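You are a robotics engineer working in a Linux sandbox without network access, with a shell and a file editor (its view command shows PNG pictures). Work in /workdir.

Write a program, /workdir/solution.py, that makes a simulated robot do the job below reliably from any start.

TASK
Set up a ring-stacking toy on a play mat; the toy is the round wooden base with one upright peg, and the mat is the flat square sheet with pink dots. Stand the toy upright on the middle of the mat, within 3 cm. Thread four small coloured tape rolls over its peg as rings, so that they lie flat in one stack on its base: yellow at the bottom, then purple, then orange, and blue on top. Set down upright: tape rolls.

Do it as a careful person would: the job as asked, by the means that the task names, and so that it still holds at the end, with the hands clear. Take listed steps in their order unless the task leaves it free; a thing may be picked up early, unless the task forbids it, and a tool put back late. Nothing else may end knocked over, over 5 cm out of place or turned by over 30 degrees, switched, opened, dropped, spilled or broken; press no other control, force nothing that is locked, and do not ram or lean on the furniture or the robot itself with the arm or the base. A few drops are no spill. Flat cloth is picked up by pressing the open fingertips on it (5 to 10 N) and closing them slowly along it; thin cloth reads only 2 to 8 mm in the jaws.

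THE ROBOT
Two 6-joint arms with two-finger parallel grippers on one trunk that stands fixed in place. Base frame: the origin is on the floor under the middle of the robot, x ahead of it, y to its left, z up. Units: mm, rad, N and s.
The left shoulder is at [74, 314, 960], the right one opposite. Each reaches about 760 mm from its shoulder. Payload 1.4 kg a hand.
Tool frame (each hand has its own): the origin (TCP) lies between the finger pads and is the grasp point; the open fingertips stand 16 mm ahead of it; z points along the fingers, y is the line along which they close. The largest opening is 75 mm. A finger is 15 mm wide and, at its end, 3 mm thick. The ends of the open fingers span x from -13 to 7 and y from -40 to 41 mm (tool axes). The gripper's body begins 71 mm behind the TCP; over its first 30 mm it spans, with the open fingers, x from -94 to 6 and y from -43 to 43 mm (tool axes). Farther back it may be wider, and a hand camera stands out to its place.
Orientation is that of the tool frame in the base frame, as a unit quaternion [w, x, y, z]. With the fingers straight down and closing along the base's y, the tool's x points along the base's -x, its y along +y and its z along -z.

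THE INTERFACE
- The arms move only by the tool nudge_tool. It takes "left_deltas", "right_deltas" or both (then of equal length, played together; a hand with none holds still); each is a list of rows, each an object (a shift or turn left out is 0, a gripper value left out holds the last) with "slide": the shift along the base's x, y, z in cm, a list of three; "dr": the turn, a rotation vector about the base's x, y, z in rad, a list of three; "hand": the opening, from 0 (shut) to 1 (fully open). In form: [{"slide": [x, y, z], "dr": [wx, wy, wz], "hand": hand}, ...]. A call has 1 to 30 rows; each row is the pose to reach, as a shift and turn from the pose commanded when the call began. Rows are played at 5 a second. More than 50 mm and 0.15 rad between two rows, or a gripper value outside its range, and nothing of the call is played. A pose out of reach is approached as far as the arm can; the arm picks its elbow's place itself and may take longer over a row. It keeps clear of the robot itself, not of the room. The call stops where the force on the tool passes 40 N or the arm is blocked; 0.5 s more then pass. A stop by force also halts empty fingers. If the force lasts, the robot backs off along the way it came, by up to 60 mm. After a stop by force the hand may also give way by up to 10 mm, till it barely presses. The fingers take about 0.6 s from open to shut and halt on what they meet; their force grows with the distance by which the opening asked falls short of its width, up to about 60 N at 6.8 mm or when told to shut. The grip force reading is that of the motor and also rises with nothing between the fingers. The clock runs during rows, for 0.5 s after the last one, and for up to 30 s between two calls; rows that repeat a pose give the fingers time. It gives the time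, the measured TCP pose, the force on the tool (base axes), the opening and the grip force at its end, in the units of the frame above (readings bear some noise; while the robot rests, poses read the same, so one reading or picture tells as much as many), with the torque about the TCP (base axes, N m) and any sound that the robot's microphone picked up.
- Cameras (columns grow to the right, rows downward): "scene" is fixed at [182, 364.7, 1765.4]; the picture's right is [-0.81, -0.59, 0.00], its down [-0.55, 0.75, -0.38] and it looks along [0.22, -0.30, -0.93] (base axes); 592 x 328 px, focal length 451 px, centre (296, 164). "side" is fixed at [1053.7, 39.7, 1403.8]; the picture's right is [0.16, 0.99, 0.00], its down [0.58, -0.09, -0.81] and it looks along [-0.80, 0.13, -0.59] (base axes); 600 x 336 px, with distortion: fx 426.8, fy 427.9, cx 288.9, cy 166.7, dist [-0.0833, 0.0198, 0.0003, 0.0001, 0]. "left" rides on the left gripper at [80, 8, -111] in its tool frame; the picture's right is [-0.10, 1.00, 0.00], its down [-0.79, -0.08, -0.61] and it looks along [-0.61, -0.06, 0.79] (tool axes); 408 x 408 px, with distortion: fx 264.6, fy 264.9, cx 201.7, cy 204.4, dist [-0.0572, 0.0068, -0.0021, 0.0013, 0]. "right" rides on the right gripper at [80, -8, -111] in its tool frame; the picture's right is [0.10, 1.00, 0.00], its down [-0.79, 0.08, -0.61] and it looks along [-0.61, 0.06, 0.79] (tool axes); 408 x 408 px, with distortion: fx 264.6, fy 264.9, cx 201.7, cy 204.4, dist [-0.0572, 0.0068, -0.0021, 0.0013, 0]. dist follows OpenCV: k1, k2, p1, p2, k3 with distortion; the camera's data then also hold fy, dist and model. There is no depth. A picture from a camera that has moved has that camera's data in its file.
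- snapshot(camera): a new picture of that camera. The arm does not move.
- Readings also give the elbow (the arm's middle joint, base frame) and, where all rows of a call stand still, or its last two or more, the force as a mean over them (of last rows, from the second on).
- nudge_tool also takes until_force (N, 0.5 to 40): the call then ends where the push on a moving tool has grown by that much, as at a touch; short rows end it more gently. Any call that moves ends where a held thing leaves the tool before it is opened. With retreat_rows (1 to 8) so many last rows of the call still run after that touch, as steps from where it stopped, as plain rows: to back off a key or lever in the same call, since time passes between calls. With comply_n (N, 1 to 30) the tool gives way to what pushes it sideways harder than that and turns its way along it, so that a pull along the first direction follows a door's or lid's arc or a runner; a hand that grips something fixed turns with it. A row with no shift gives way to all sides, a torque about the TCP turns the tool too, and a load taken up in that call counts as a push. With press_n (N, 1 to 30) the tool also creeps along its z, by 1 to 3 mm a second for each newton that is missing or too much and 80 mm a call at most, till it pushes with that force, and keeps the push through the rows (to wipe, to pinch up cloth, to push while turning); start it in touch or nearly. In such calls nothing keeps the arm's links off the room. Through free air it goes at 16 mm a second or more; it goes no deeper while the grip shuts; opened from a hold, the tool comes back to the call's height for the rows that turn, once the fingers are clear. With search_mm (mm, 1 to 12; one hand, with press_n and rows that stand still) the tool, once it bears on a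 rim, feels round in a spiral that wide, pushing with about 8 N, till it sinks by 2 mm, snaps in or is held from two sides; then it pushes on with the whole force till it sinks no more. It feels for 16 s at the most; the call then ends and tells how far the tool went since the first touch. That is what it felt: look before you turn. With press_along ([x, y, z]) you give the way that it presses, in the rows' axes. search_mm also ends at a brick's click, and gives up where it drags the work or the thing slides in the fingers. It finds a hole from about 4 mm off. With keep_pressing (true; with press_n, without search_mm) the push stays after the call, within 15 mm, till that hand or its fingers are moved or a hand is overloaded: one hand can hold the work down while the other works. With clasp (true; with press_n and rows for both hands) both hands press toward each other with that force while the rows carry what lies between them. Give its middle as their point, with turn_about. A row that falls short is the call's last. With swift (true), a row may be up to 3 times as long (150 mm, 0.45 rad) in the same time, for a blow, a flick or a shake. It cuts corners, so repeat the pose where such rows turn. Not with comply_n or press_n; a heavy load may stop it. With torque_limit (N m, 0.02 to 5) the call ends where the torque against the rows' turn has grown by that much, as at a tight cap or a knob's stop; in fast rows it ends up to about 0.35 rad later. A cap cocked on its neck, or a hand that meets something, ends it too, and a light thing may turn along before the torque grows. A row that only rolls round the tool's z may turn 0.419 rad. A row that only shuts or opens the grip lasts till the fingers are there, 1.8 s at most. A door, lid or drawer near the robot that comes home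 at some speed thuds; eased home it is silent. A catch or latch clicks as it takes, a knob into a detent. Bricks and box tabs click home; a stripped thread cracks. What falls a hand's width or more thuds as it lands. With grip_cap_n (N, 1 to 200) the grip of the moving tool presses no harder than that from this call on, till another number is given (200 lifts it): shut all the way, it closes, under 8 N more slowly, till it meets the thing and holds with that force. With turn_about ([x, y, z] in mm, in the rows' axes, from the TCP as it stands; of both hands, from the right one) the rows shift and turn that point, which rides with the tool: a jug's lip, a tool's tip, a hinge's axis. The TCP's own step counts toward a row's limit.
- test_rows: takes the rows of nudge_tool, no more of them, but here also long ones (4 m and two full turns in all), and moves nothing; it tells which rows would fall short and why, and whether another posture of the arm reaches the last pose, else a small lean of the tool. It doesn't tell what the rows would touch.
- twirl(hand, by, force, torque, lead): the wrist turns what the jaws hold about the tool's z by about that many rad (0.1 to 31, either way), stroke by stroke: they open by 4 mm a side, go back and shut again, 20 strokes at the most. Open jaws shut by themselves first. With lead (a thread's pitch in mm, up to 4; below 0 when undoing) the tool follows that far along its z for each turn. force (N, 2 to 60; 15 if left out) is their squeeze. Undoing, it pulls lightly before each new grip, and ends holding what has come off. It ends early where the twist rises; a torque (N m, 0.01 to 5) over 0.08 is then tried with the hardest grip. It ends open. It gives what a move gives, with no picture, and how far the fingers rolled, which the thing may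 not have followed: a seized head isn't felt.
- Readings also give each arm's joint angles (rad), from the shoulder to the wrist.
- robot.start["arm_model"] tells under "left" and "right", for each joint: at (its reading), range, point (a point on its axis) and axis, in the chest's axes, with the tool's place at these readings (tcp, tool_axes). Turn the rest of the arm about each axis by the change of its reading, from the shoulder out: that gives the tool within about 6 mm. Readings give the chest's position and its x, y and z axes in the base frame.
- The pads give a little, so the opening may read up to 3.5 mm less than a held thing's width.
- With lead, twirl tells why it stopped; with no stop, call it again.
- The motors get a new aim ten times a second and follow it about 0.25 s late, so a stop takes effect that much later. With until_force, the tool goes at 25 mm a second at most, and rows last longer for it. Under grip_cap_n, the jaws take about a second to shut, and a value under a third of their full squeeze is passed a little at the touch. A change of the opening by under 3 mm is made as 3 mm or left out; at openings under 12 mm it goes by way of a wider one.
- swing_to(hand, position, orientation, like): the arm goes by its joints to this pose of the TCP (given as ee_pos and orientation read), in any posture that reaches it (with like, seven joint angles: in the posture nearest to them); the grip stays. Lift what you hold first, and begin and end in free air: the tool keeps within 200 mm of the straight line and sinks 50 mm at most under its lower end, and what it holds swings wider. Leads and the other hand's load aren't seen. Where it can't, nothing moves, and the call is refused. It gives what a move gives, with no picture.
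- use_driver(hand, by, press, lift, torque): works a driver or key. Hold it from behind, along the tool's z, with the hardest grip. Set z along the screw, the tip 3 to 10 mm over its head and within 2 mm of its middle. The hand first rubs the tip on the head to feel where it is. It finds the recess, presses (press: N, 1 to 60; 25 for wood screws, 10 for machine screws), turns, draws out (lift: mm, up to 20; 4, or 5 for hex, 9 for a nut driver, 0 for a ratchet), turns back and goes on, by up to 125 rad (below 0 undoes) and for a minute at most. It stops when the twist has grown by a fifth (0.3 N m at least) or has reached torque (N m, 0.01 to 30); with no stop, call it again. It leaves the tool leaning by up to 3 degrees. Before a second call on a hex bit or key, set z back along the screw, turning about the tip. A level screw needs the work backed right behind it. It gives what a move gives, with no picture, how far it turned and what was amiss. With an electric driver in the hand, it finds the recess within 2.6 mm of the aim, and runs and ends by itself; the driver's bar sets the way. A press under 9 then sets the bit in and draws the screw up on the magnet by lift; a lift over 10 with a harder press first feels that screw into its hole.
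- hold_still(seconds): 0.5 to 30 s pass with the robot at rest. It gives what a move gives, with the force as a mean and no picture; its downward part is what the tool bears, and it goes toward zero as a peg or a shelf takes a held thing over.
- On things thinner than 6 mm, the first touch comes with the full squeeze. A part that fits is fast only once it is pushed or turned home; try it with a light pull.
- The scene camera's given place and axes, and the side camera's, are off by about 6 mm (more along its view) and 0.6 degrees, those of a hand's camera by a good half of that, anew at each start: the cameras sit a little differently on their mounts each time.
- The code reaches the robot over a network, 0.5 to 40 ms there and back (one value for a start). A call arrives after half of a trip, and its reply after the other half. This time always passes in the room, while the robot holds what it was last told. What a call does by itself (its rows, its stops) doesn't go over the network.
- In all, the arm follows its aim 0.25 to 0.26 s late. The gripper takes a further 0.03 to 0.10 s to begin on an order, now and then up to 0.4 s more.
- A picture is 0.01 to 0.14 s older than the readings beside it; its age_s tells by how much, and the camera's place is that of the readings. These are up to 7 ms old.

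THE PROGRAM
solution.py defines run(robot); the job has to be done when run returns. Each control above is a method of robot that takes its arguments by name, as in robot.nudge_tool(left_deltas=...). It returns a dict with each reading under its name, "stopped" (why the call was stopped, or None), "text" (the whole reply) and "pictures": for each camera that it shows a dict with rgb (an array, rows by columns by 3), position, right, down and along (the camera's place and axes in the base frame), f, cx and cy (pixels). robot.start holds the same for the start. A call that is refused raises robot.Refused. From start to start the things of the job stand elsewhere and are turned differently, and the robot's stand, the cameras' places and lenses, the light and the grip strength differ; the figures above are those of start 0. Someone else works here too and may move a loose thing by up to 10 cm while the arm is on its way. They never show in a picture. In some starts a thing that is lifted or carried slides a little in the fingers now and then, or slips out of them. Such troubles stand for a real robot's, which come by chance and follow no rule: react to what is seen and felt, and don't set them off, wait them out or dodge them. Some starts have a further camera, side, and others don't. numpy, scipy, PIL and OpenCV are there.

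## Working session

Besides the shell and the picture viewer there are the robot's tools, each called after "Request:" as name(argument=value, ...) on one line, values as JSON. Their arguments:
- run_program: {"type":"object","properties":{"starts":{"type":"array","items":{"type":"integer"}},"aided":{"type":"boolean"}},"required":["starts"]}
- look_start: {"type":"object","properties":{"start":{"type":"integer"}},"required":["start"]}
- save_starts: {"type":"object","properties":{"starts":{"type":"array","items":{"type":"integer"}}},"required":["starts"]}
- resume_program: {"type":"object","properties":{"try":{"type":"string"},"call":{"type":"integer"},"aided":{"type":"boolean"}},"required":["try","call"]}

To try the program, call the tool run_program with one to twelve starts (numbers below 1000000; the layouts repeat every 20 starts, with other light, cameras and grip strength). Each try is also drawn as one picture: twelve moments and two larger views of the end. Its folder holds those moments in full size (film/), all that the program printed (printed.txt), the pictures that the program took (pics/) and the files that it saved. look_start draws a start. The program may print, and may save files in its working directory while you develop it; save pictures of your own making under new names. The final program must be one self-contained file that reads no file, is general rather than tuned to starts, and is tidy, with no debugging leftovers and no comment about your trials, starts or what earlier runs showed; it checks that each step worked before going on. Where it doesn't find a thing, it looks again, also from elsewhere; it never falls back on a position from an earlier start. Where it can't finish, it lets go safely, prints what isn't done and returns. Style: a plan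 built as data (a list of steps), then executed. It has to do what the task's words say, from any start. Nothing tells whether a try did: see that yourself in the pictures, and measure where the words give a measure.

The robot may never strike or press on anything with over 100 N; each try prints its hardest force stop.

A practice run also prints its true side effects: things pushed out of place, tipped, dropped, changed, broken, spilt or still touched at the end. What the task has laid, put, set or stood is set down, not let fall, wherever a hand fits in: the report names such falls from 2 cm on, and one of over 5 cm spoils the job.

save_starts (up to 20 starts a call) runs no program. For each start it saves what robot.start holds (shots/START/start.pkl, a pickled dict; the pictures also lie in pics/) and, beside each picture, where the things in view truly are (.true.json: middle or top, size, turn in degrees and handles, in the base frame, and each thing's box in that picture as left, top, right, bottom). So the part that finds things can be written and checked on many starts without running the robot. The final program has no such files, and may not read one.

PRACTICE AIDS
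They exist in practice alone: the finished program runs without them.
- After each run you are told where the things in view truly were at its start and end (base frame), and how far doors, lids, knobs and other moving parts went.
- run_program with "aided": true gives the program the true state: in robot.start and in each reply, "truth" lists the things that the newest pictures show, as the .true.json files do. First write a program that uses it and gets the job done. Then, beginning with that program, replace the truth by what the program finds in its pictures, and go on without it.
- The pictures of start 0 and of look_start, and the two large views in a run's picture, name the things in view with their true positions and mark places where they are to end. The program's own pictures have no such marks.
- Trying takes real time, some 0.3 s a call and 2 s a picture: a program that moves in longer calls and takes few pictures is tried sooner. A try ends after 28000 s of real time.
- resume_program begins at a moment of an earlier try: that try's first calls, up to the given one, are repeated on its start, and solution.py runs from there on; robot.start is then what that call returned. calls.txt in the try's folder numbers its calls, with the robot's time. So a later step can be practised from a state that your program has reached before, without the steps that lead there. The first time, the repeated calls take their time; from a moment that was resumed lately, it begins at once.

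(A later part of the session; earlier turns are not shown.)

```bash
cd /workdir && ls && wc -l src/*.py && cat build.sh && cat src/a_head.py src/b_vision.py
```

```text
an1.py
an2.py
an3.py
an4.py
build.sh
col.py
crop.py
devlib.py
dots.py
dv.py
exp1.py
exp2.py
exp3.py
kin.py
lay.py
mont.py
mv.py
pics
runs
sheet.py
shots
solution.py
src
start0
summ.py
t_cal.py
t_cand.py
t_dim.py
t_fine.py
t_fit.py
t_fk.py
t_park.py
t_plan.py
t_plate.py
t_rad.py
t_refit.py
t_scale.py
t_seen.py
t_show.py
t_tip.py
v
  112 src/a_head.py
  313 src/b_vision.py
  215 src/c_arm.py
   98 src/d_rig.py
  122 src/e_plan.py
  424 src/f_job.py
   62 src/z_dev.py
 1346 total
cd /workdir
if [ "$1" = final ]; then cat src/[a-y]_*.py > solution.py; else cat src/*.py > solution.py; fi
python3 -c "import ast;ast.parse(open('solution.py').read())" && wc -l solution.py
"""Stand a ring-stacking toy on its mat and thread four tape rolls over its peg.

The things are found by colour and shape.  Each arm is calibrated on the dots of the mat, and
every grasp and set-down is steered by fitting the thing's outline in the hand's camera.
Units are mm and rad; poses are true poses in the base frame unless they are called readings.
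"""
from dataclasses import dataclass, field

import cv2
import numpy as np
from scipy.optimize import least_squares
from scipy.spatial import cKDTree
from scipy.spatial.transform import Rotation

HANDS = ("left", "right")
ORDER = ("yellow", "purple", "orange", "blue")

# Sizes of the things.
ROLL_RADIUS, ROLL_HOLE, ROLL_HEIGHT = 21.6, 15.8, 15.0
BASE_RADIUS, BASE_HEIGHT, PEG_RADIUS, PEG_TOP = 39.8, 12.0, 7.8, 104.0
MAT_DOTS, MAT_PITCH = 14, 152.0 / 14
DESK_HEIGHT = 750.0          # first guess; it is measured on the mat

# Hue (degrees) and saturation of each thing after white balance.
COLOURS = {"yellow": (73.0, 0.45), "purple": (-60.0, 0.24), "orange": (51.5, 0.45),
           "blue": (-117.0, 0.29), "toy": (61.7, 0.27), "mat": (33.0, 0.14)}

UP = np.array([0.0, 0.0, 1.0])


class Trouble(Exception):
    """A step did not go as planned; it may be tried again."""


def unit(v):
    return v / np.linalg.norm(v, axis=-1, keepdims=True)


def turn(vector):
    return Rotation.from_rotvec(np.reshape(vector, (-1, 3))).as_matrix().reshape(np.shape(vector) + (3,))


def turn_vector(matrix):
    return Rotation.from_matrix(np.reshape(matrix, (-1, 3, 3))).as_rotvec().reshape(np.shape(matrix)[:-1])


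def wrap(angle):
    return (angle + np.pi) % (2 * np.pi) - np.pi


def angle_between(a, b):
    return np.arccos(np.clip(np.dot(a, b), -1, 1))


def flat_distance(a, b):
    return float(np.hypot(a[0] - b[0], a[1] - b[1]))


def frame_on(axis):
    """Axes (as columns) whose third one is the given direction."""
    first = unit(np.cross(np.eye(3)[np.argmin(np.abs(axis))], axis))
    return np.column_stack([first, np.cross(axis, first), axis])


def tool_axes(heading, tilt):
    """Tool with level jaws; a positive tilt points the fingers forward along the heading."""
    heading, tilt = np.broadcast_arrays(heading, tilt)
    return (turn(heading[..., None] * UP) @ turn(tilt[..., None] * [0.0, -1.0, 0.0])
            @ np.diag([-1.0, 1.0, -1.0]))


def heading_and_tilt(axes):
    heading = np.arctan2(-axes[0, 1], axes[1, 1])
    forward = axes[0, 2] * np.cos(heading) + axes[1, 2] * np.sin(heading)
    return heading, np.arctan2(forward, -axes[2, 2])


@dataclass
class Thing:
    """A roll or the toy: the middle of its lower face, and its axis."""
    name: str
    foot: np.ndarray
    axis: np.ndarray = field(default_factory=UP.copy)
    match: float = 0.0

    @property
    def cylinders(self):
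        """(radius, bottom, top) along the axis."""
        if self.name == "toy":
            return [(BASE_RADIUS, 0.0, BASE_HEIGHT), (PEG_RADIUS, BASE_HEIGHT, PEG_TOP - 4), (5.0, 90.0, PEG_TOP)]
        if self.name == "peg":
            return [(PEG_RADIUS, 0.0, PEG_TOP)]
        return [(ROLL_RADIUS, 0.0, ROLL_HEIGHT)]

    @property
    def middle(self):
        return self.at(self.cylinders[0][2] / 2)

    @property
    def lean(self):
        return angle_between(self.axis, UP)

    def at(self, height):
        return self.foot + height * self.axis

    def moved(self, point, axes):
        """The thing, given in a frame at this pose, as seen from outside that frame."""
        return Thing(self.name, point + axes @ self.foot, axes @ self.axis, self.match)

    def relative(self, point, axes):
        return self.moved(-axes.T @ point, axes.T)


# ---------------------------------------------------------------------------------- vision

def finger_outline(side, opening, reach=-62.0):
    """Corners of one finger in the tool frame, from its tip back to z = reach."""
    corners = []
    for z in (16.0, reach):
        back = (16.0 - z) / 78.0
        for x in (6.0 + 2.5 * back, -5.0 - 80.0 * back):
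            for y in (2.0 * back, 2.5 + 12.0 * back + 13.0 * back ** 2):
                corners.append([x, side * (opening / 2 + y), z])
    return np.array(corners)


class View:
    """One picture with its camera's place; for a hand's camera also the tool's pose."""

    def __init__(self, picture):
        self.lens = np.array([[picture["f"], 0, picture["cx"]],
                              [0, picture.get("fy", picture["f"]), picture["cy"]], [0, 0, 1.0]])
        self.distortion = np.array(picture.get("dist", np.zeros(5)), float)
        self.point = np.array(picture["position"], float)
        self.axes = Rotation.from_matrix(
            np.column_stack([picture[k] for k in ("right", "down", "along")])).as_matrix()
        self.rgb = self.white_balanced(np.asarray(picture["rgb"], np.float32) + 1)
        self.size = self.rgb.shape[1::-1]
        self.free = np.ones(self.rgb.shape[:2], bool)
        self.tool = self.joints = self.opening = None

    @staticmethod
    def white_balanced(rgb):
        pixels = rgb[::2, ::2].reshape(-1, 3)
        level = pixels.mean(1)
        tint = pixels[(level >= np.percentile(level, 55)) & (level < 250)]
        tint = tint / tint.mean(1, keepdims=True)
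        white = np.ones(3, np.float32)
        for spread in (0.2, 0.1, 0.05):
            near = np.abs(tint - white).max(1) < spread
            if near.any():
                white = np.median(tint[near], 0)
        return rgb / white

    def hide_gripper(self):
        """Mark the pixels that the fingers and the gripper's body cover."""
        body = [[x, y, z] for x in (10, -94) for y in (-75, 75) for z in (-58, -100)]
        covered = np.zeros(self.free.shape, np.uint8)
        for part in (finger_outline(1, self.opening), finger_outline(-1, self.opening), body):
            pixels = self.project(self.tool[0] + np.array(part) @ self.tool[1].T)
            cv2.fillConvexPoly(covered, cv2.convexHull(np.round(pixels).astype(np.int32)), 1)
        covered[int(0.85 * self.size[1]):] = 1
        self.free = cv2.dilate(covered, np.ones((7, 7), np.uint8)) == 0

    def project(self, points):
        local = (np.asarray(points, float) - self.point) @ self.axes
        depth = np.maximum(local[..., 2], 1.0)
        x, y = np.clip(local[..., 0] / depth, -2, 2), np.clip(local[..., 1] / depth, -2, 2)
        k1, k2, p1, p2 = self.distortion[:4]
        r2 = x * x + y * y
        gain = 1 + k1 * r2 + k2 * r2 * r2
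        bent = np.stack([x * gain + 2 * p1 * x * y + p2 * (r2 + 2 * x * x),
                         y * gain + p1 * (r2 + 2 * y * y) + 2 * p2 * x * y], -1)
        return bent * np.diag(self.lens)[:2] + self.lens[:2, 2]

    def rays(self, pixels):
        pixels = np.asarray(pixels, float)
        flat = cv2.undistortPoints(pixels.reshape(-1, 1, 2), self.lens, self.distortion)[:, 0]
        return (np.c_[flat, np.ones(len(flat))] @ self.axes.T).reshape(pixels.shape[:-1] + (3,))

    def top_view(self, centre, half, step):
        """The picture laid onto the level plane through centre: colours, valid cells, places."""
        ticks = np.arange(-half, half + step / 2, step)
        places = centre + np.dstack(np.meshgrid(ticks, ticks) + (np.zeros((len(ticks),) * 2),))
        pixels = self.project(places).astype(np.float32)
        rgb = cv2.remap(self.rgb, pixels, None, cv2.INTER_LINEAR, borderMode=cv2.BORDER_REPLICATE)
        valid = cv2.remap(self.free.astype(np.uint8), pixels, None, cv2.INTER_NEAREST) > 0
        return rgb, valid & ((places - self.point) @ self.axes[:, 2] > 20), places


def likeness(rgb, name):
    """Per pixel, how much of a thing's colour it has: 0 on grey or other hues, 1 on the thing."""
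    red, green, blue = np.moveaxis(rgb, -1, 0)
    hue, saturation = COLOURS[name]
    chroma = ((red - green) / 2 ** 0.5 + 1j * (red + green - 2 * blue) / 6 ** 0.5)
    chroma = chroma * np.exp(-1j * np.radians(hue)) / (rgb.mean(-1) + 10)
    width = np.radians(8.0 if name in ("yellow", "orange", "toy") else 20.0)
    off_hue = np.abs(chroma.imag) / (width * np.abs(chroma.real) + 0.012)
    return (np.maximum(chroma.real, 0) / saturation / (1 + off_hue ** 6)).astype(np.float32)


def sector_means(image, valid, inner, outer, step, count=6):
    """Means of the image over the sectors of a ring round each cell; nan where it is hidden."""
    ticks = np.arange(-int(outer / step), int(outer / step) + 1) * step
    x, y = np.meshgrid(ticks, ticks)
    ring = (np.hypot(x, y) >= inner) & (np.hypot(x, y) <= outer)
    sector = np.floor((np.arctan2(y, x) + np.pi) / (2 * np.pi) * count) % count
    weight, means = valid.astype(np.float32), []
    for index in range(count):
        kernel = (ring & (sector == index)).astype(np.float32)
        kernel /= kernel.sum()
        seen = cv2.filter2D(weight, -1, kernel, borderType=cv2.BORDER_CONSTANT)
        total = cv2.filter2D(image * weight, -1, kernel, borderType=cv2.BORDER_CONSTANT)
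        means.append(np.where(seen > 0.4, total / np.maximum(seen, 0.4), np.nan))
    return np.array(means)


def candidates(view, name, centre, half):
    """Likely places of a thing within a square of the desk, as (score, foot), best first."""
    # Height of the face that is sought, cell size, its ring of colour, the bare ring round it.
    height, step, face, margin = {
        "toy": (BASE_HEIGHT, 3.0, (14, 35), (50, 62)),
        "mat": (0.0, 5.0, (45, 72), (108, 125)),
    }.get(name, (ROLL_HEIGHT - 2, 2.0, (15, 22), (31, 38)))
    rgb, valid, places = view.top_view(centre + height * UP, half, step / 2)
    rgb, valid, places = cv2.blur(rgb, (2, 2))[::2, ::2], valid[::2, ::2], places[::2, ::2]
    if name == "mat":
        amount = likeness(cv2.GaussianBlur(rgb, (0, 0), 1.2), name)
        amount = np.clip(np.minimum(amount, 3.0 - 1.4 * amount), 0, 1)
    else:
        amount = np.minimum(likeness(rgb, name), 0.8) / 0.8
    inside = np.sort(np.nan_to_num(sector_means(amount, valid, *face, step), nan=0.3), 0)
    outside = np.nan_to_num(sector_means(amount, valid, *margin, step), nan=0.15)
    score = (inside.mean(0) + inside[:3].mean(0)) / 2 - 1.3 * outside.mean(0)
    if name in ORDER:
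        score -= 0.7 * np.nan_to_num(sector_means(amount, valid, 0, 7, step, 1)[0], nan=0.3)
    peaks = (score == cv2.dilate(score, np.ones((15, 15), np.uint8))) & (score > 0.2)
    found = [(float(s), p - height * UP) for s, p in zip(score[peaks], places[peaks])]
    return sorted(found, key=lambda c: -c[0])[:4]


def outline_distance(thing, eye, rays, hollow=True):
    """How far (mm) each ray passes outside the thing's coloured parts; negative on them."""
    axes = frame_on(thing.axis)
    start, rays = (eye - thing.foot) @ axes, rays @ axes
    x, y = rays[..., 0], rays[..., 1]
    climb = np.where(np.abs(rays[..., 2]) < 1e-6, 1e-6, rays[..., 2])
    nearest = -(start[0] * x + start[1] * y) / (x * x + y * y + 1e-12)
    distance = np.inf
    for radius, bottom, top in thing.cylinders:
        low, high = (bottom - start[2]) / climb, (top - start[2]) / climb
        enter, leave = np.maximum(np.minimum(low, high), 0), np.maximum(np.maximum(low, high), 0)
        along = np.clip(nearest, enter, leave)
        distance = np.minimum(distance, np.hypot(start[0] + along * x, start[1] + along * y) - radius)
        if hollow and thing.name in ORDER:
            hole = ROLL_HOLE - np.hypot(start[0] + enter * x, start[1] + enter * y)
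            distance = np.maximum(distance, hole)
    return distance


def fit_outline(view, guess, hidden=(), shift=(30.0, 30.0, 1.5), lean=0.01, blurs=(4.0, 2.0, 1.0)):
    """Move a guess till its outline matches the picture; shift and lean say how far it may be off.

    hidden lists things that may cover it.  The result's match is the overlap of model and
    picture, from 0 to 1; it is 0 where too little of the thing is in view.
    """
    rim = frame_on(guess.axis)[:, :2] @ [np.cos(np.arange(12) * np.pi / 6), np.sin(np.arange(12) * np.pi / 6)]
    corners = view.project(np.vstack([guess.at(z) + radius * rim.T
                                      for radius, *ends in guess.cylinders for z in ends]))
    pad = 6 * blurs[0] + 6
    low = np.maximum(corners.min(0) - pad, 0).astype(int)
    high = np.minimum(corners.max(0) + pad, view.size).astype(int)
    if (high - low).min() < 12:
        return Thing(guess.name, guess.foot, guess.axis)
    window = np.s_[low[1]:high[1], low[0]:high[0]]
    rays = view.rays(np.dstack(np.meshgrid(np.arange(low[0], high[0]), np.arange(low[1], high[1]))))
    usable = view.free[window].copy()
    for other in hidden:
        usable &= outline_distance(other, view.point, rays, hollow=False) > 3.0
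    amount = likeness(cv2.GaussianBlur(view.rgb[window], (0, 0), 0.6), guess.name)
    stripe = 1 + 2 * round(2.5 * view.lens[0, 0] / np.linalg.norm(guess.middle - view.point))
    stripe = cv2.getStructuringElement(cv2.MORPH_ELLIPSE, (stripe, stripe))
    across = frame_on(guess.axis)[:, :2]
    spread = np.r_[shift, lean, lean]

    def placed(x):
        axis = unit(guess.axis + across @ x[3:5])
        return Thing(guess.name, guess.middle + x[:3] - axis * guess.cylinders[0][2] / 2, axis)

    x = np.zeros(5)
    for blur in blurs + blurs[-1:]:
        distance = outline_distance(placed(x), view.point, rays)
        slope = np.hypot(*np.gradient(distance))
        slope = np.clip(cv2.dilate(slope, np.ones((3, 3))), 0.05, 50)
        band = usable & (np.abs(distance) < slope * (3 * blur + 2))
        if band.sum() < 80:
            return Thing(guess.name, guess.foot, guess.axis)
        ground = amount[usable & (distance > 3) & (distance < 10)]
        floor = np.clip(np.percentile(ground, 70) + 0.1, 0.3, 0.6) if len(ground) else 0.3
        seen = cv2.morphologyEx(np.clip((amount - floor) / (0.47 - 0.4 * floor), 0, 1), cv2.MORPH_CLOSE, stripe)
        weight = cv2.GaussianBlur(usable.astype(np.float32), (0, 0), 0.6 * blur)
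        target = (cv2.GaussianBlur(seen * usable, (0, 0), 0.6 * blur) / (weight + 1e-6))[band]
        band_rays, band_slope = rays[band], slope[band]

        def residual(x):
            pixels = outline_distance(placed(x), view.point, band_rays) / band_slope
            return np.r_[(0.5 - 0.5 * np.tanh(pixels / blur) - target) / blur, x / spread]

        x = least_squares(residual, x, x_scale=[1, 1, 1, 0.03, 0.03], max_nfev=8).x
    thing = placed(x)
    distance = outline_distance(thing, view.point, rays)
    near = usable & (outline_distance(thing, view.point, rays, hollow=False) < 6.0)
    model, picture = (distance < 0) & near, (seen > 0.5) & near
    if model.sum() > max(60, 0.2 * (distance < 0).sum()):
        thing.match = (model & picture).sum() / (model | picture).sum()
    return thing


def find_fingertips(view):
    """Pixels of the two fingertips, by matching their outline; None against a dark ground."""
    point, axes = view.tool
    brightness = np.log(view.rgb[..., 0] + 10)
    tips = []
    for side in (-1, 1):
        outline = view.project(point + finger_outline(side, view.opening, -10.0) @ axes.T)
        tip = view.project(point + axes @ [6.0, side * view.opening / 2, 16.0])
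        corner = np.round(tip).astype(int) - [14, 8]
        template = np.zeros((26 * 8, 28 * 8), np.float32)
        cv2.fillConvexPoly(template, cv2.convexHull(np.round((outline - corner + 0.5) * 8 - 0.5).astype(np.int32)), -1)
        template = cv2.GaussianBlur(cv2.resize(template, (28, 26), interpolation=cv2.INTER_AREA), (0, 0), 0.8)
        reach = 26
        area = brightness[corner[1] - reach:corner[1] + 26 + reach, corner[0] - reach:corner[0] + 28 + reach]
        score = cv2.matchTemplate(area, template, cv2.TM_CCOEFF_NORMED)
        row, column = np.add(np.unravel_index(score[1:-1, 1:-1].argmax(), (2 * reach - 1,) * 2), 1)
        if score[row, column] < 0.88:
            return None
        fine = [(c - a) / (2 * (2 * b - a - c))
                for a, b, c in (score[row, column - 1:column + 2], score[row - 1:row + 2, column])]
        tips.append(tip + [column - reach, row - reach] + np.array(fine))
    return np.array(tips)


def find_dots(view, centre):
    """Places on the desk plane of the pink dots round centre."""
    step = 0.8
    rgb, valid, places = view.top_view(centre, 190.0, step)
    redness = np.log(rgb[..., 0] + 5) - np.log(rgb[..., 1] + 5)
    blob = cv2.GaussianBlur(redness, (0, 0), 1.5 / step) - cv2.GaussianBlur(redness, (0, 0), 3.5 / step)
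    pink = likeness(cv2.GaussianBlur(rgb, (0, 0), 3.0 / step), "mat") > 0.35
    inside = cv2.erode(valid.astype(np.uint8), np.ones((7, 7), np.uint8), borderValue=0) > 0
    rows, columns = np.nonzero((blob == cv2.dilate(blob, np.ones((7, 7)))) & (blob > 0.04) & inside & pink)
    fine = []
    for down, right in ((0, 1), (1, 0)):
        before, after = blob[rows - down, columns - right], blob[rows + down, columns + right]
        fine.append((after - before) / (2 * (2 * blob[rows, columns] - before - after) + 1e-9))
    return places[rows, columns] + step * np.c_[fine[0], fine[1], np.zeros(len(rows))]


def number_dots(dots):
    """Give the dots their places on the mat's staggered grid, in pitches from any one of them.

    Returns the indices of the dots that belong to the grid and their places, or None.
    """
    if len(dots) < 30:
        return None
    tree = cKDTree(dots)
    spacing, neighbours = tree.query(dots, 7)
    uneven = np.linalg.norm(dots[neighbours].mean(1) - dots, axis=1) + np.abs(spacing[:, 1:] - 11.7).max(1)
    ring = np.array([[0, 1], [-1, 0.5], [-1, -0.5], [0, -1], [1, -0.5], [1, 0.5]])
    best = None
    for seed in np.argsort(uneven)[:4]:
        around = dots[neighbours[seed, 1:]] - dots[seed]
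        around = around[np.argsort(np.arctan2(around[:, 1], around[:, 0]))]
        for start in range(3):
            mapping = cv2.findHomography(np.roll(around, start, 0), ring)[0]
            for radius in (2.3, 3.5, 5.5, 9.0, 20.0, 20.0):
                if mapping is None:
                    break
                free = cv2.perspectiveTransform((dots - dots[seed])[None], mapping)[0]
                column = np.round(free[:, 0])
                grid = np.c_[column, np.round(free[:, 1] - column % 2 / 2) + column % 2 / 2]
                on = (np.linalg.norm(free - grid, axis=1) < 0.13) & (np.linalg.norm(grid, axis=1) < radius)
                mapping = cv2.findHomography(dots[on] - dots[seed], grid[on])[0] if on.sum() > 5 else None
            if mapping is None or on.sum() < 30:
                continue
            stretch = np.linalg.svd(np.linalg.lstsq(np.c_[grid[on], np.ones(on.sum())], dots[on], rcond=None)[0][:2])[1]
            merit = on.sum() * (stretch[1] / stretch[0]) ** 2
            if best is None or merit > best[0]:
                best = merit, np.flatnonzero(on), grid[on]
    return best and best[1:]


def sight_mat(view, centre):
    """The camera's pose in the mat's frame, and whether the dots fix the mat's middle; or None."""
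    dots = find_dots(view, centre)
    numbered = number_dots(dots[:, :2])
    if numbered is None:
        return None
    dots, grid = dots[numbered[0]], numbered[1]
    to_desk = np.linalg.lstsq(np.c_[grid, np.ones(len(grid))], dots[:, :2], rcond=None)[0]
    last = MAT_DOTS - 1
    options = []
    for first_column in range(int(grid[:, 0].min()) - 8, int(grid[:, 0].min()) + 6):
        for first_row in range(int(grid[:, 1].min()) - 9, int(grid[:, 1].min()) + 6):
            middle = np.array([first_column + last / 2, first_row + first_column % 2 / 2 + last / 2 + 0.25])
            covered = np.abs(grid - middle).max(1) < MAT_DOTS / 2
            options.append((-covered.sum(), flat_distance(np.r_[middle, 1] @ to_desk, centre), middle, covered))
    options.sort(key=lambda option: option[:2])
    count, _, middle, covered = options[0]
    model = np.c_[(grid[covered] - middle) * MAT_PITCH, np.zeros(-count)]
    local = (dots[covered] - view.point) @ view.axes
    image = local[:, :2] / local[:, 2:]
    angle = np.arctan2(to_desk[0, 1] - to_desk[1, 0], to_desk[0, 0] + to_desk[1, 1])
    mat_axes = turn(angle * UP)
    start = mat_axes.T @ (view.point - np.r_[np.r_[middle, 1] @ to_desk, centre[2]])

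    def residual(x):
        local = (model - start - x[:3]) @ (turn(x[3:]) @ mat_axes.T @ view.axes)
        return ((local[:, :2] / local[:, 2:] - image) * view.lens[0, 0]).ravel()

    fit = least_squares(residual, np.zeros(6), loss="cauchy", f_scale=0.3, x_scale=[1, 1, 1, 0.005, 0.005, 0.005])
    if np.median(np.abs(fit.fun)) > 0.35 or -count < 0.9 * len(grid):
        return None
    return start + fit.x[:3], turn(fit.x[3:]) @ mat_axes.T @ view.axes, options[1][0] - count >= 2
```

```bash
cd /workdir && cat src/c_arm.py src/d_rig.py
```

```text
# ------------------------------------------------------------------------- arms and calibration

# How far each joint trails its command while it moves.
FRICTION = np.array([0.003, 0.0125, 0.008, 0.006, 0.006, 0.006])
FULL_OPENING = 75.0


class Arm:
    """Kinematics of one arm, and where its joints are and were told to be."""

    def __init__(self, hand, start):
        self.hand = hand
        model = start["arm_model"][hand]
        chest, origin = np.array(start["chest axes"]).T, np.array(start["chest position"])
        used = [i for i, (low, high) in enumerate(model["range"]) if high > low]
        self.used, self.rest = used, np.array(model["at"])[used]
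        self.low, self.high = np.array(model["range"])[used].T
        self.pivots = np.array(model["point"])[used] @ chest.T + origin
        self.spindles = unit(np.array(model["axis"])[used] @ chest.T)
        self.tool = (chest @ model["tcp"] + origin,
                     Rotation.from_matrix(chest @ np.array(model["tool_axes"]).T).as_matrix())
        camera = View(start["pictures"][hand])
        self.camera = self.tool[1].T @ (camera.point - self.tool[0]), self.tool[1].T @ camera.axes
        self.joints, self.command = self.rest.copy(), self.rest.copy()
        self.opening = start[hand + "_opening"]

    def chain(self, joints):
        """Tool point and axes, and each joint's pivot and spindle, for rows of joint angles."""
        change = np.asarray(joints) - self.rest
        axes, shift = np.broadcast_to(np.eye(3), change.shape[:-1] + (3, 3)), 0.0
        pivots, spindles = [], []
        for index, (pivot, spindle) in enumerate(zip(self.pivots, self.spindles)):
            pivots.append(axes @ pivot + shift)
            spindles.append(axes @ spindle)
            cross, angle = np.cross(np.eye(3), spindle), change[..., index, None, None]
            axes = axes @ (np.eye(3) + np.sin(angle) * cross + (1 - np.cos(angle)) * (cross @ cross))
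            shift = pivots[-1] - axes @ pivot
        return axes @ self.tool[0] + shift, axes @ self.tool[1], np.stack(pivots, -2), np.stack(spindles, -2)

    def forward(self, joints):
        return self.chain(joints)[:2]

    def inverse(self, point, axes, guess, low, high):
        """Joint angles within limits that come nearest to the poses, and the miss in mm."""
        joints = np.clip(guess, low, high)
        for _ in range(25):
            at, at_axes, pivots, spindles = self.chain(joints)
            error = np.concatenate([point - at, 150 * turn_vector(axes @ np.swapaxes(at_axes, -1, -2))], -1)
            if np.abs(error).max() < 0.02:
                break
            rates = np.concatenate([np.cross(spindles, at[..., None, :] - pivots), 150 * spindles], -1)
            push = (rates @ error[..., None])[..., 0]
            rates = rates * ~(((joints <= low) & (push < 0)) | ((joints >= high) & (push > 0)))[..., None]
            step = np.linalg.solve(rates @ np.swapaxes(rates, -1, -2) + 60 * np.eye(6), rates @ error[..., None])[..., 0]
            step /= np.maximum(1, np.abs(step).max(-1, keepdims=True) / 0.4)
            joints = np.clip(joints + step, low, high)
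        return joints, np.linalg.norm(error, axis=-1)

    def bearing(self, point):
        """Direction of a point from the arm's foot."""
        return np.arctan2(point[..., 1] - self.pivots[0, 1], point[..., 0] - self.pivots[0, 0])

    def solve(self, poses, offsets):
        """True joint angles for poses (x, y, z, heading, tilt), clear of the joints' ends."""
        bearing, sense = self.bearing(poses), self.spindles[0, 2]
        guess = np.broadcast_to([0.0, 0.8, 1.3, 0.9, np.pi / 2, 0.0], bearing.shape + (6,)).copy()
        guess[..., 0], guess[..., 5] = sense * bearing, -sense * wrap(poses[..., 3] - bearing)
        return self.inverse(poses[..., :3], tool_axes(poses[..., 3], poses[..., 4]), guess,
                            self.low + offsets + [0.08, 0.08, 0.5, 0.08, 0.08, 0.08], self.high + offsets - 0.08)

    def to_polar(self, pose):
        """(bearing, radius, height, yaw from the bearing, tilt) of a pose."""
        bearing = self.bearing(pose)
        return np.array([bearing, flat_distance(pose, self.pivots[0]), pose[2], wrap(pose[3] - bearing), pose[4]])

    def from_polar(self, polar):
        bearing, radius, height, yaw, tilt = np.moveaxis(np.asarray(polar), -1, 0)
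        return np.stack([self.pivots[0, 0] + radius * np.cos(bearing), self.pivots[0, 1] + radius * np.sin(bearing),
                         height, bearing + yaw, tilt], -1)

    def read_pose(self, point, axes):
        self.joints = self.inverse(point, axes, self.joints, self.low - 0.1, self.high + 0.1)[0]

    def read(self, reply):
        w, x, y, z = reply[self.hand + "_orientation"]
        self.joints = np.array(reply[self.hand + "_joint angles"])[self.used]
        self.read_pose(np.array(reply[self.hand + "_ee_pos"]), Rotation.from_quat([x, y, z, w]).as_matrix())
        self.opening = reply[self.hand + "_opening"]

    def commands_for(self, path):
        """Commands that lead a path of joint readings by what friction will hold back."""
        reached, command, commands = self.joints, self.command, []
        for joints in path:
            way = np.where(np.abs(joints - reached) > 0.001, np.sign(joints - reached), 0)
            lead = np.maximum(FRICTION, np.minimum(way * (command - reached), 2 * FRICTION)
                              - 0.3 * np.abs(joints - reached))
            command = np.where(way == 0, command, joints + way * lead)
            reached = np.where(way == 0, reached, joints)
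            commands.append(command)
        return np.array(commands)

    def follow_up(self, commands, before):
        """After a move, correct the idea of the command by where the joints came to rest."""
        way = np.sign(commands[-1] - self.joints) * (np.abs(self.joints - before) > 0.004)
        for step in np.diff(np.vstack([self.command, commands]), axis=0):
            way = np.where((np.abs(step) > 0.001) & (way != 0), np.sign(step), way)
        lead = commands[-1] - self.joints
        lead = np.where(way == 0, lead, 0.6 * lead + 0.4 * way * FRICTION)
        self.command = self.joints + np.clip(lead, -2.5 * FRICTION, 2.5 * FRICTION)


class Calibration:
    """Kalman filter for what the readings leave out.

    Its state: for each arm six joint offsets and its camera's shift and turn on the gripper,
    then the mat's middle (x, y and the desk's height) and its turn.
    """

    def __init__(self, arms):
        self.arms = arms
        arm = np.r_[np.radians([0.7, 0.8, 1.0, 1.2, 2.0, 3.0]), [3.5] * 3, np.radians([0.3] * 3)]
        self.state = np.r_[np.zeros(24), 0.0, 0.0, DESK_HEIGHT, 0.0]
        self.spread = np.diag(np.r_[arm, arm, 200.0, 200.0, 30.0, 1.0] ** 2)

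    @property
    def mat(self):
        return self.state[24:27].copy()

    @property
    def desk(self):
        return self.state[26]

    def errors(self, hand, state=None):
        return (self.state if state is None else state)[12 * HANDS.index(hand):][:12]

    def offsets(self, hand):
        return self.errors(hand)[:6]

    def mount(self, hand, state=None):
        errors, (point, axes) = self.errors(hand, state), self.arms[hand].camera
        return point + errors[6:9], turn(errors[9:]) @ axes

    def poses(self, hand, joints, state=None):
        """True poses of the tool and of its camera at these joint readings."""
        point, axes = self.arms[hand].forward(joints + self.errors(hand, state)[:6])
        eye, eye_axes = self.mount(hand, state)
        return (point, axes), (point + axes @ eye, axes @ eye_axes)

    def place(self, hand, view):
        view.tool, (view.point, view.axes) = self.poses(hand, view.joints)
        view.hide_gripper()

    def update(self, residual, gate):
        """Take in a measurement, given as residuals in standard deviations, unless it is far off."""
        state, steps = self.state, 1e-3 * np.sqrt(np.diag(self.spread))
        for _ in range(3):
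            now = residual(state)
            rates = np.column_stack([(residual(state + step) - now) / step.sum() for step in np.diag(steps)])
            surprise = -now + rates @ (state - self.state)
            inverse = np.linalg.inv(rates @ self.spread @ rates.T + np.eye(len(now)))
            gain = self.spread @ rates.T @ inverse
            state = self.state + gain @ surprise
        if surprise @ inverse @ surprise > gate:
            return False
        spread = self.spread - gain @ rates @ self.spread
        self.state, self.spread = state, (spread + spread.T) / 2
        return True

    def learn_fingertips(self, hand, view):
        pixels = find_fingertips(view)
        if pixels is None:
            return False
        seen = view.rays(pixels) @ view.axes
        tips = np.array([[6.0, side * view.opening / 2, 16.0] for side in (-1, 1)])

        def residual(state):
            eye, eye_axes = self.mount(hand, state)
            local = (tips - eye) @ eye_axes
            return ((local[:, :2] / local[:, 2:] - seen[:, :2]) * view.lens[0, 0] / 0.8).ravel()

        return self.update(residual, 25)

    def learn_mat(self, hand, view, near):
        """Use the dots in a picture.  True if they show where the mat lies now."""
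        sight = sight_mat(view, near)
        if sight is None:
            return False
        eye, eye_axes, whole = sight
        angle = turn_vector(view.axes @ eye_axes.T)[2]
        if abs(wrap(angle - self.state[27])) > np.pi / 2:
            eye, eye_axes, angle = eye * [-1, -1, 1], np.diag([-1.0, -1.0, 1.0]) @ eye_axes, angle + np.pi

        def residual(state):
            (tool, _), (point, axes) = self.poses(hand, view.joints, state)
            mat_axes = turn(state[27] * UP)
            seen_axes = mat_axes @ eye_axes
            seen_tool = state[24:27] + mat_axes @ eye + seen_axes @ axes.T @ (tool - point)
            return np.r_[(tool - seen_tool) / 1.2, turn_vector(axes @ seen_axes.T) / np.radians(0.2)]

        known = self.spread[24, 24] < 100.0 ** 2
        if known and self.update(residual, 40):
            return True
        if not whole:
            return False
        before = self.state.copy(), self.spread.copy()
        loose = [24, 25, 27]
        self.state[loose] = np.r_[(view.point - turn(angle * UP) @ eye)[:2], angle]
        self.spread[loose, :] = self.spread[:, loose] = 0
        self.spread[loose, loose] = [200.0 ** 2, 200.0 ** 2, 1.0]
        if self.update(residual, 40):
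            return True
        self.state, self.spread = before
        return False



class Rig:
    """The robot's pictures and motions.  A pose is (x, y, z, heading, tilt) with level jaws."""

    def __init__(self, robot):
        self.robot = robot
        self.arms = {hand: Arm(hand, robot.start) for hand in HANDS}
        self.calibration = Calibration(self.arms)

    def joints(self, hand):
        return self.arms[hand].joints + self.calibration.offsets(hand)

    def tool(self, hand):
        return self.arms[hand].forward(self.joints(hand))

    def pose(self, hand):
        point, axes = self.tool(hand)
        return np.r_[point, heading_and_tilt(axes)]

    def solve(self, hand, poses):
        return self.arms[hand].solve(np.asarray(poses), self.calibration.offsets(hand))

    def picture(self, camera):
        return View(self.robot.snapshot(camera=camera)["pictures"][camera])

    def look(self, hand):
        view, arm = self.picture(hand), self.arms[hand]
        axes = view.axes @ arm.camera[1].T
        arm.read_pose(view.point - axes @ arm.camera[0], axes)
        view.joints, view.opening = arm.joints, arm.opening
        self.calibration.place(hand, view)
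        return view

    def play(self, hand, rows, **options):
        try:
            reply = self.robot.nudge_tool(**{hand + "_deltas": rows}, **options)
        except self.robot.Refused as refusal:
            raise Trouble(f"a move was refused ({refusal})") from None
        for arm in self.arms.values():
            arm.read(reply)
        if reply["stopped"] or "out of reach" in reply["text"]:
            self.arms[hand].command = self.arms[hand].joints.copy()
            raise Trouble(f"the {hand} arm fell short ({reply['stopped'] or 'out of reach'})")

    def follow(self, hand, path, opening=None):
        """Move through rows of true joint angles."""
        arm, path = self.arms[hand], path - self.calibration.offsets(hand)
        jaws = {} if opening is None else {"hand": opening / FULL_OPENING}
        for part in np.array_split(path, int(np.ceil(len(path) / 30))):
            commands, before = arm.commands_for(part), arm.joints
            points, axes = arm.forward(np.vstack([arm.command, commands]))
            self.play(hand, [{"slide": ((point - points[0]) / 10).tolist(),
                              "dr": turn_vector(row @ axes[0].T).tolist(), **jaws}
                             for point, row in zip(points[1:], axes[1:])])
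            arm.follow_up(commands, before)

    def leg(self, hand, joints, poses, step):
        """Rows that ease from these joint angles along the poses, at most step mm apart."""
        path = self.solve(hand, poses)[0]
        path += np.linspace(1, 0, len(path))[:, None] * (joints - path[0])
        points, axes = self.arms[hand].forward(path)
        turned = np.linalg.norm(turn_vector(axes[1:] @ np.swapaxes(axes[:-1], 1, 2)), axis=1)
        effort = np.maximum(np.linalg.norm(np.diff(points, axis=0), axis=1) / step, turned / 0.1)
        effort = np.r_[0, np.cumsum(effort + 1e-9)]
        count = int(np.ceil(effort[-1] * np.pi / 2))
        marks = effort[-1] * (1 - np.cos(np.pi * np.arange(1, count + 1) / count)) / 2
        return np.column_stack([np.interp(marks, effort, column) for column in path.T])

    def travel(self, hand, pose, height, opening=None):
        """Go up to at least this height, round the arm's foot, and down to the pose."""
        arm, here = self.arms[hand], self.pose(hand)
        start, end = arm.to_polar(here), arm.to_polar(pose)
        stations = [start, start.copy(), end.copy(), end]
        if flat_distance(here, pose) > 12 or np.abs(end - start)[3:].max() > 0.1:
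            stations[1][2], stations[2][2] = max(start[2], height), max(end[2], height)
        path = self.joints(hand)[None]
        for begin, finish in zip(stations, stations[1:]):
            if np.any(begin != finish):
                path = np.vstack([path, self.leg(hand, path[-1], arm.from_polar(np.linspace(begin, finish, 25)), 28.0)])
        self.follow(hand, path, opening)

    def glide(self, hand, pose, step=12.0, opening=None):
        """Go straight to the pose."""
        here = self.pose(hand)
        here[3] = pose[3] + wrap(here[3] - pose[3])
        self.follow(hand, self.leg(hand, self.joints(hand), np.linspace(here, pose, 12), step), opening)

    def rise(self, hand, by, step=12.0):
        self.glide(hand, self.pose(hand) + [0, 0, by, 0, 0], step)

    def grip(self, hand, force):
        self.play(hand, [{"hand": 0.0}] * 3, grip_cap_n=force)
        return self.arms[hand].opening

    def release(self, hand, opening):
        start = self.arms[hand].opening
        self.play(hand, [{"hand": min(1.0, width / FULL_OPENING)} for width in (start + 4, opening, opening)])
```

```bash
cd /workdir && cat src/e_plan.py src/z_dev.py
```

```text
# -------------------------------------------------------------------------------------- grasps

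GRIP_POINT = np.array([-1.0, 0.0, 10.0])     # where a thing's axis crosses the fingers
FINGER_DEPTH = 72.0                          # free room between the fingers behind that point
PEG_GRIP = PEG_TOP - 20.0
APPROACH_OPENING = 64.0
CHEST = np.array([[-110.0, -440.0, -1000.0], [150.0, 440.0, 865.0]])
TILTS = np.radians([-25, -20, -10, 0, 10, 18, 25, 30, 35, 40])
YAWS = np.radians(np.arange(-115, 116, 11.5))


def gripper_points():
    """Points on the open fingers, and on the body, wrist and camera, in the tool frame."""
    fingers = []
    for z in np.linspace(16, -62, 10):
        corners = np.vstack([finger_outline(side, APPROACH_OPENING, z)[4:] for side in (-1, 1)])
        for first in (0, 1, 4, 5):
            fingers.append(np.linspace(corners[first], corners[first + 2], 2 + int((16 - z) / 10)))
    boxes = [((-94, -75, -75), (9, 75, -62)), ((-94, -45, -110), (9, 45, -75)),
             ((-85, -40, -220), (0, 40, -110)), ((9, -12, -125), (60, 12, -105)), ((58, -28, -140), (104, 28, -98))]
    body = [np.stack(np.meshgrid(*[np.linspace(a, b, 2 + int((b - a) / 22)) for a, b in zip(*box)]), -1).reshape(-1, 3)
            for box in boxes]
    return np.vstack(fingers), np.vstack(body)


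FINGER_POINTS, BODY_POINTS = gripper_points()


def grip_height(name, tilt):
    """Height above its foot at which a thing is gripped; the fingertips stay clear of its foot."""
    if name == "toy":
        return np.full(np.shape(tilt), PEG_GRIP)
    return 4.0 + 6.0 * np.cos(tilt) + np.maximum(7.0 * np.sin(tilt), -4.0 * np.sin(tilt))


def grip_pose(name, foot, heading, tilt):
    heading, tilt = np.broadcast_arrays(heading, tilt)
    point = foot + grip_height(name, tilt)[..., None] * UP - tool_axes(heading, tilt) @ GRIP_POINT
    return np.concatenate([point, heading[..., None], tilt[..., None]], -1)


def raised(pose, by):
    return pose + np.array([0, 0, by, 0, 0])


def peg_excess(peg_length, tilt):
    """By how much a peg that stands this far above a roll's foot is too long for the fingers."""
    room = (FINGER_DEPTH - PEG_RADIUS * np.abs(np.sin(tilt))) / np.cos(tilt)
    excess = np.maximum(peg_length + 3.0 - grip_height("roll", tilt) - room, 0)
    return np.where(tilt < np.radians(-19), 0.0, excess)


def distance_to(thing, points):
    local = (points - thing.foot) @ frame_on(thing.axis)
    radial, height = np.hypot(local[..., 0], local[..., 1]), local[..., 2]
    return np.min([np.hypot(np.maximum(radial - radius, 0), height - np.clip(height, bottom, top))
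                   for radius, bottom, top in thing.cylinders], 0)


def crowding_cost(poses, obstacles, desk):
    """Cost of the gripper's nearness to things, to the desk and to the robot's chest."""
    axes = np.swapaxes(tool_axes(poses[..., 3], poses[..., 4]), -1, -2)
    fingers, body = (poses[..., None, :3] + points @ axes for points in (FINGER_POINTS, BODY_POINTS))
    gaps = [(np.linalg.norm(body - np.clip(body, *CHEST), axis=-1).min(-1), 45.0),
            (body[..., 2].min(-1) - desk, 40.0)]
    for thing in obstacles:
        if flat_distance(thing.foot, poses.reshape(-1, 5)[0]) < 280:
            gaps += [(distance_to(thing, fingers).min(-1), 15.0), (distance_to(thing, body).min(-1), 40.0)]
    return sum(8 * np.maximum(1 - gap / wanted, 0) ** 2 + np.where(gap < 0.15 * wanted, 100, 0) for gap, wanted in gaps)


def clutter_cost(view, thing, headings):
    """Cost of what a picture shows where the fingertips would come down beside a roll."""
    ahead, aside = np.meshgrid(np.arange(-10.0, 19, 4), np.r_[27:42:3, -27:-42:-3])
    spots = np.c_[ahead.ravel(), aside.ravel(), np.full(ahead.size, 6.0)]
    spots = thing.foot + spots @ np.swapaxes(turn(headings[:, None] * UP), 1, 2)
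    pixels = view.project(spots).astype(np.float32)
    rgb = cv2.remap(cv2.blur(view.rgb, (5, 5)), pixels, None, cv2.INTER_LINEAR)
    shown = cv2.remap(view.free.astype(np.uint8), pixels, None, cv2.INTER_NEAREST) > 0
    shown &= outline_distance(thing, view.point, spots - view.point, hollow=False) > 3.0
    if not shown.any():
        return np.zeros(len(headings))
    level = rgb.mean(-1) + 1
    odd = (level < 0.6 * np.percentile(level[shown], 75)) | (np.ptp(rgb, axis=-1) > 0.4 * level)
    return 6.0 * (odd & shown).sum(1) / np.maximum(shown.sum(1), 20)


@dataclass
class Grasp:
    """How a thing is carried: by which hand, at what tilt, with which heading at either end."""
    cost: float
    hand: str
    tilt: float
    pick: float
    place: float


def reach_cost(rig, hand, poses, lift):
    """Cost of the arm's posture at the poses, which have to be in reach up to lift mm higher."""
    joints, miss = rig.solve(hand, [poses, raised(poses, lift)])
    yaw = wrap(poses[..., 3] - rig.arms[hand].bearing(poses))
    return (np.where(miss > 1.0, 100 + miss, 0).sum(0) + 2 * np.maximum(0.9 - joints[..., 2], 0).max(0)
            + 0.25 * yaw ** 2)


def best_grasp(rig, hand, thing, goal, obstacles, peg_length=0.0, view=None):
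    """The cheapest way for one hand to bring a thing to a goal; a cost of 100 or more means none."""
    desk, arm = rig.calibration.desk, rig.arms[hand]
    picks = grip_pose(thing.name, thing.foot, arm.bearing(thing.foot) + YAWS, TILTS[:, None])
    places = grip_pose(thing.name, goal, arm.bearing(goal) + YAWS, TILTS[:, None])
    pick = reach_cost(rig, hand, picks, 45.0) + crowding_cost(picks, obstacles, desk)
    if view is not None and thing.name in ORDER:
        pick += clutter_cost(view, thing, picks[0, :, 3])
    others = [other for other in obstacles if not (peg_length and flat_distance(other.foot, goal) < 15)]
    place = reach_cost(rig, hand, places, max(peg_length + 25.0, 45.0)) + crowding_cost(places, others, desk)
    total = pick[:, :, None] + place[:, None, :] + 0.1 * np.abs(YAWS[:, None] - YAWS)
    total += (1.5 * (TILTS - 0.15) ** 2 + 8 * np.maximum(TILTS - 0.5, 0)
              + 0.5 * peg_excess(peg_length, TILTS))[:, None, None]
    tilt, first, second = np.unravel_index(total.argmin(), total.shape)
    return Grasp(total.min(), hand, TILTS[tilt], picks[tilt, first, 3], places[tilt, second, 3])


# ---- development only
import builtins, pickle, time, traceback
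np.set_printoptions(precision=1, suppress=True, linewidth=220)
OUT = open("out.txt", "w")
def log(*a): builtins.print(*a, file=OUT, flush=True)
_print = print
def print(*a): _print(*a); log("!!", *a)
STATE = dict(n=0, truth={}, clock=0, views=[])
class Rec:
    def __init__(s, robot):
        s.r = robot; s.log = [("start", {}, robot.start)]; s.start = robot.start; s.Refused = robot.Refused; s.truth(robot.start)
    def truth(s, r):
        T = r.get("truth")
        if T: STATE["truth"] = T["things"] if isinstance(T, dict) else T
    def __getattr__(s, n):
        f = getattr(s.r, n)
        def g(**k):
            if STATE["n"] > 420: raise SystemError("too many calls")
            r = f(**k); s.log.append((n, k, r)); s.truth(r); STATE["n"] += 1; STATE["clock"] = r.get("clock", STATE["clock"]); STATE["last"] = r
            extra = [l for l in r["text"].split("\n") if "sound" in l or "heard" in l or "short" in l]
            if r["stopped"] or extra: log("  STOP", STATE["n"], r["stopped"], extra)
            return r
        return g
def true_of(t):
    nm = "tape roll stand" if t.name == "toy" else "washi tape roll"
    c = [x for x in STATE["truth"] if x["name"] == nm]
    if not c: return ""
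    mid = t.at(52 if t.name == "toy" else 7.5)
    x = min(c, key=lambda x: np.linalg.norm(x["centre"] - mid))
    return "true %s tilt %s err %s" % (np.array(x["centre"]), x["tilt"], mid - x["centre"])
_fit = fit_outline
def fit_outline(view, guess, *a, **k):
    t = _fit(view, guess, *a, **k)
    rel = t.relative(*view.tool)
    log("    fit", STATE["n"], t.name, t.foot, "d", t.foot - guess.foot, "lean %.1f m %.2f" % (np.degrees(t.lean), t.match), "tool", rel.at(7.5), true_of(t))
    STATE["views"].append((STATE["n"], dict(point=view.point, axes=view.axes, tool=view.tool, opening=view.opening), t.__dict__.copy(), guess.__dict__.copy(), [h.__dict__.copy() for h in (a[0] if a else [])], a[1:], k))
    return t
def wrap_method(cls, name, after):
    f = getattr(cls, name)
    def g(self, *a, **k):
        r = f(self, *a, **k); after(self, r, *a, **k); return r
    setattr(cls, name, g)
def moved(kind):
    def after(rig, r, hand, pose, *a, **k):
        e = rig.pose(hand) - pose
        log("  %s %d t=%.0f %s" % (kind, STATE["n"], STATE["clock"], hand[0]), pose[:3], np.degrees(pose[3:]), "err", e[:3], np.degrees(wrap(e[3:])), "F", STATE["last"][hand + "_force"])
    return after
wrap_method(Rig, "travel", moved("travel")); wrap_method(Rig, "glide", moved("glide"))
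wrap_method(Rig, "grip", lambda rig, r, hand, f: log("  grip", STATE["n"], r, STATE["last"][hand + "_grip_force"]))
wrap_method(Rig, "release", lambda rig, r, hand, f: log("  release", STATE["n"]))
wrap_method(Job, "read_mat", lambda j, r, *a: log("    mat", STATE["n"], r, j.calibration.mat, np.degrees(j.calibration.offsets(j.hand)), j.calibration.errors(j.hand)[6:9]))
wrap_method(Job, "choose_grasp", lambda j, g, name, *a, **k: log("grasp", name, g.hand, "%.2f" % g.cost, np.degrees([g.tilt, g.pick, g.place])))
_run = run
def run(robot):
    robot = Rec(robot); t0 = time.time()
    try: _run(robot)
    except Exception: _print(traceback.format_exc()[-900:]); log(traceback.format_exc())
    finally:
        _print("calls", STATE["n"], "clock", STATE["clock"], "real %.0f" % (time.time() - t0))
        pickle.dump(robot.log, open("log.pkl", "wb")); pickle.dump(STATE["views"], open("fits.pkl", "wb"))
```

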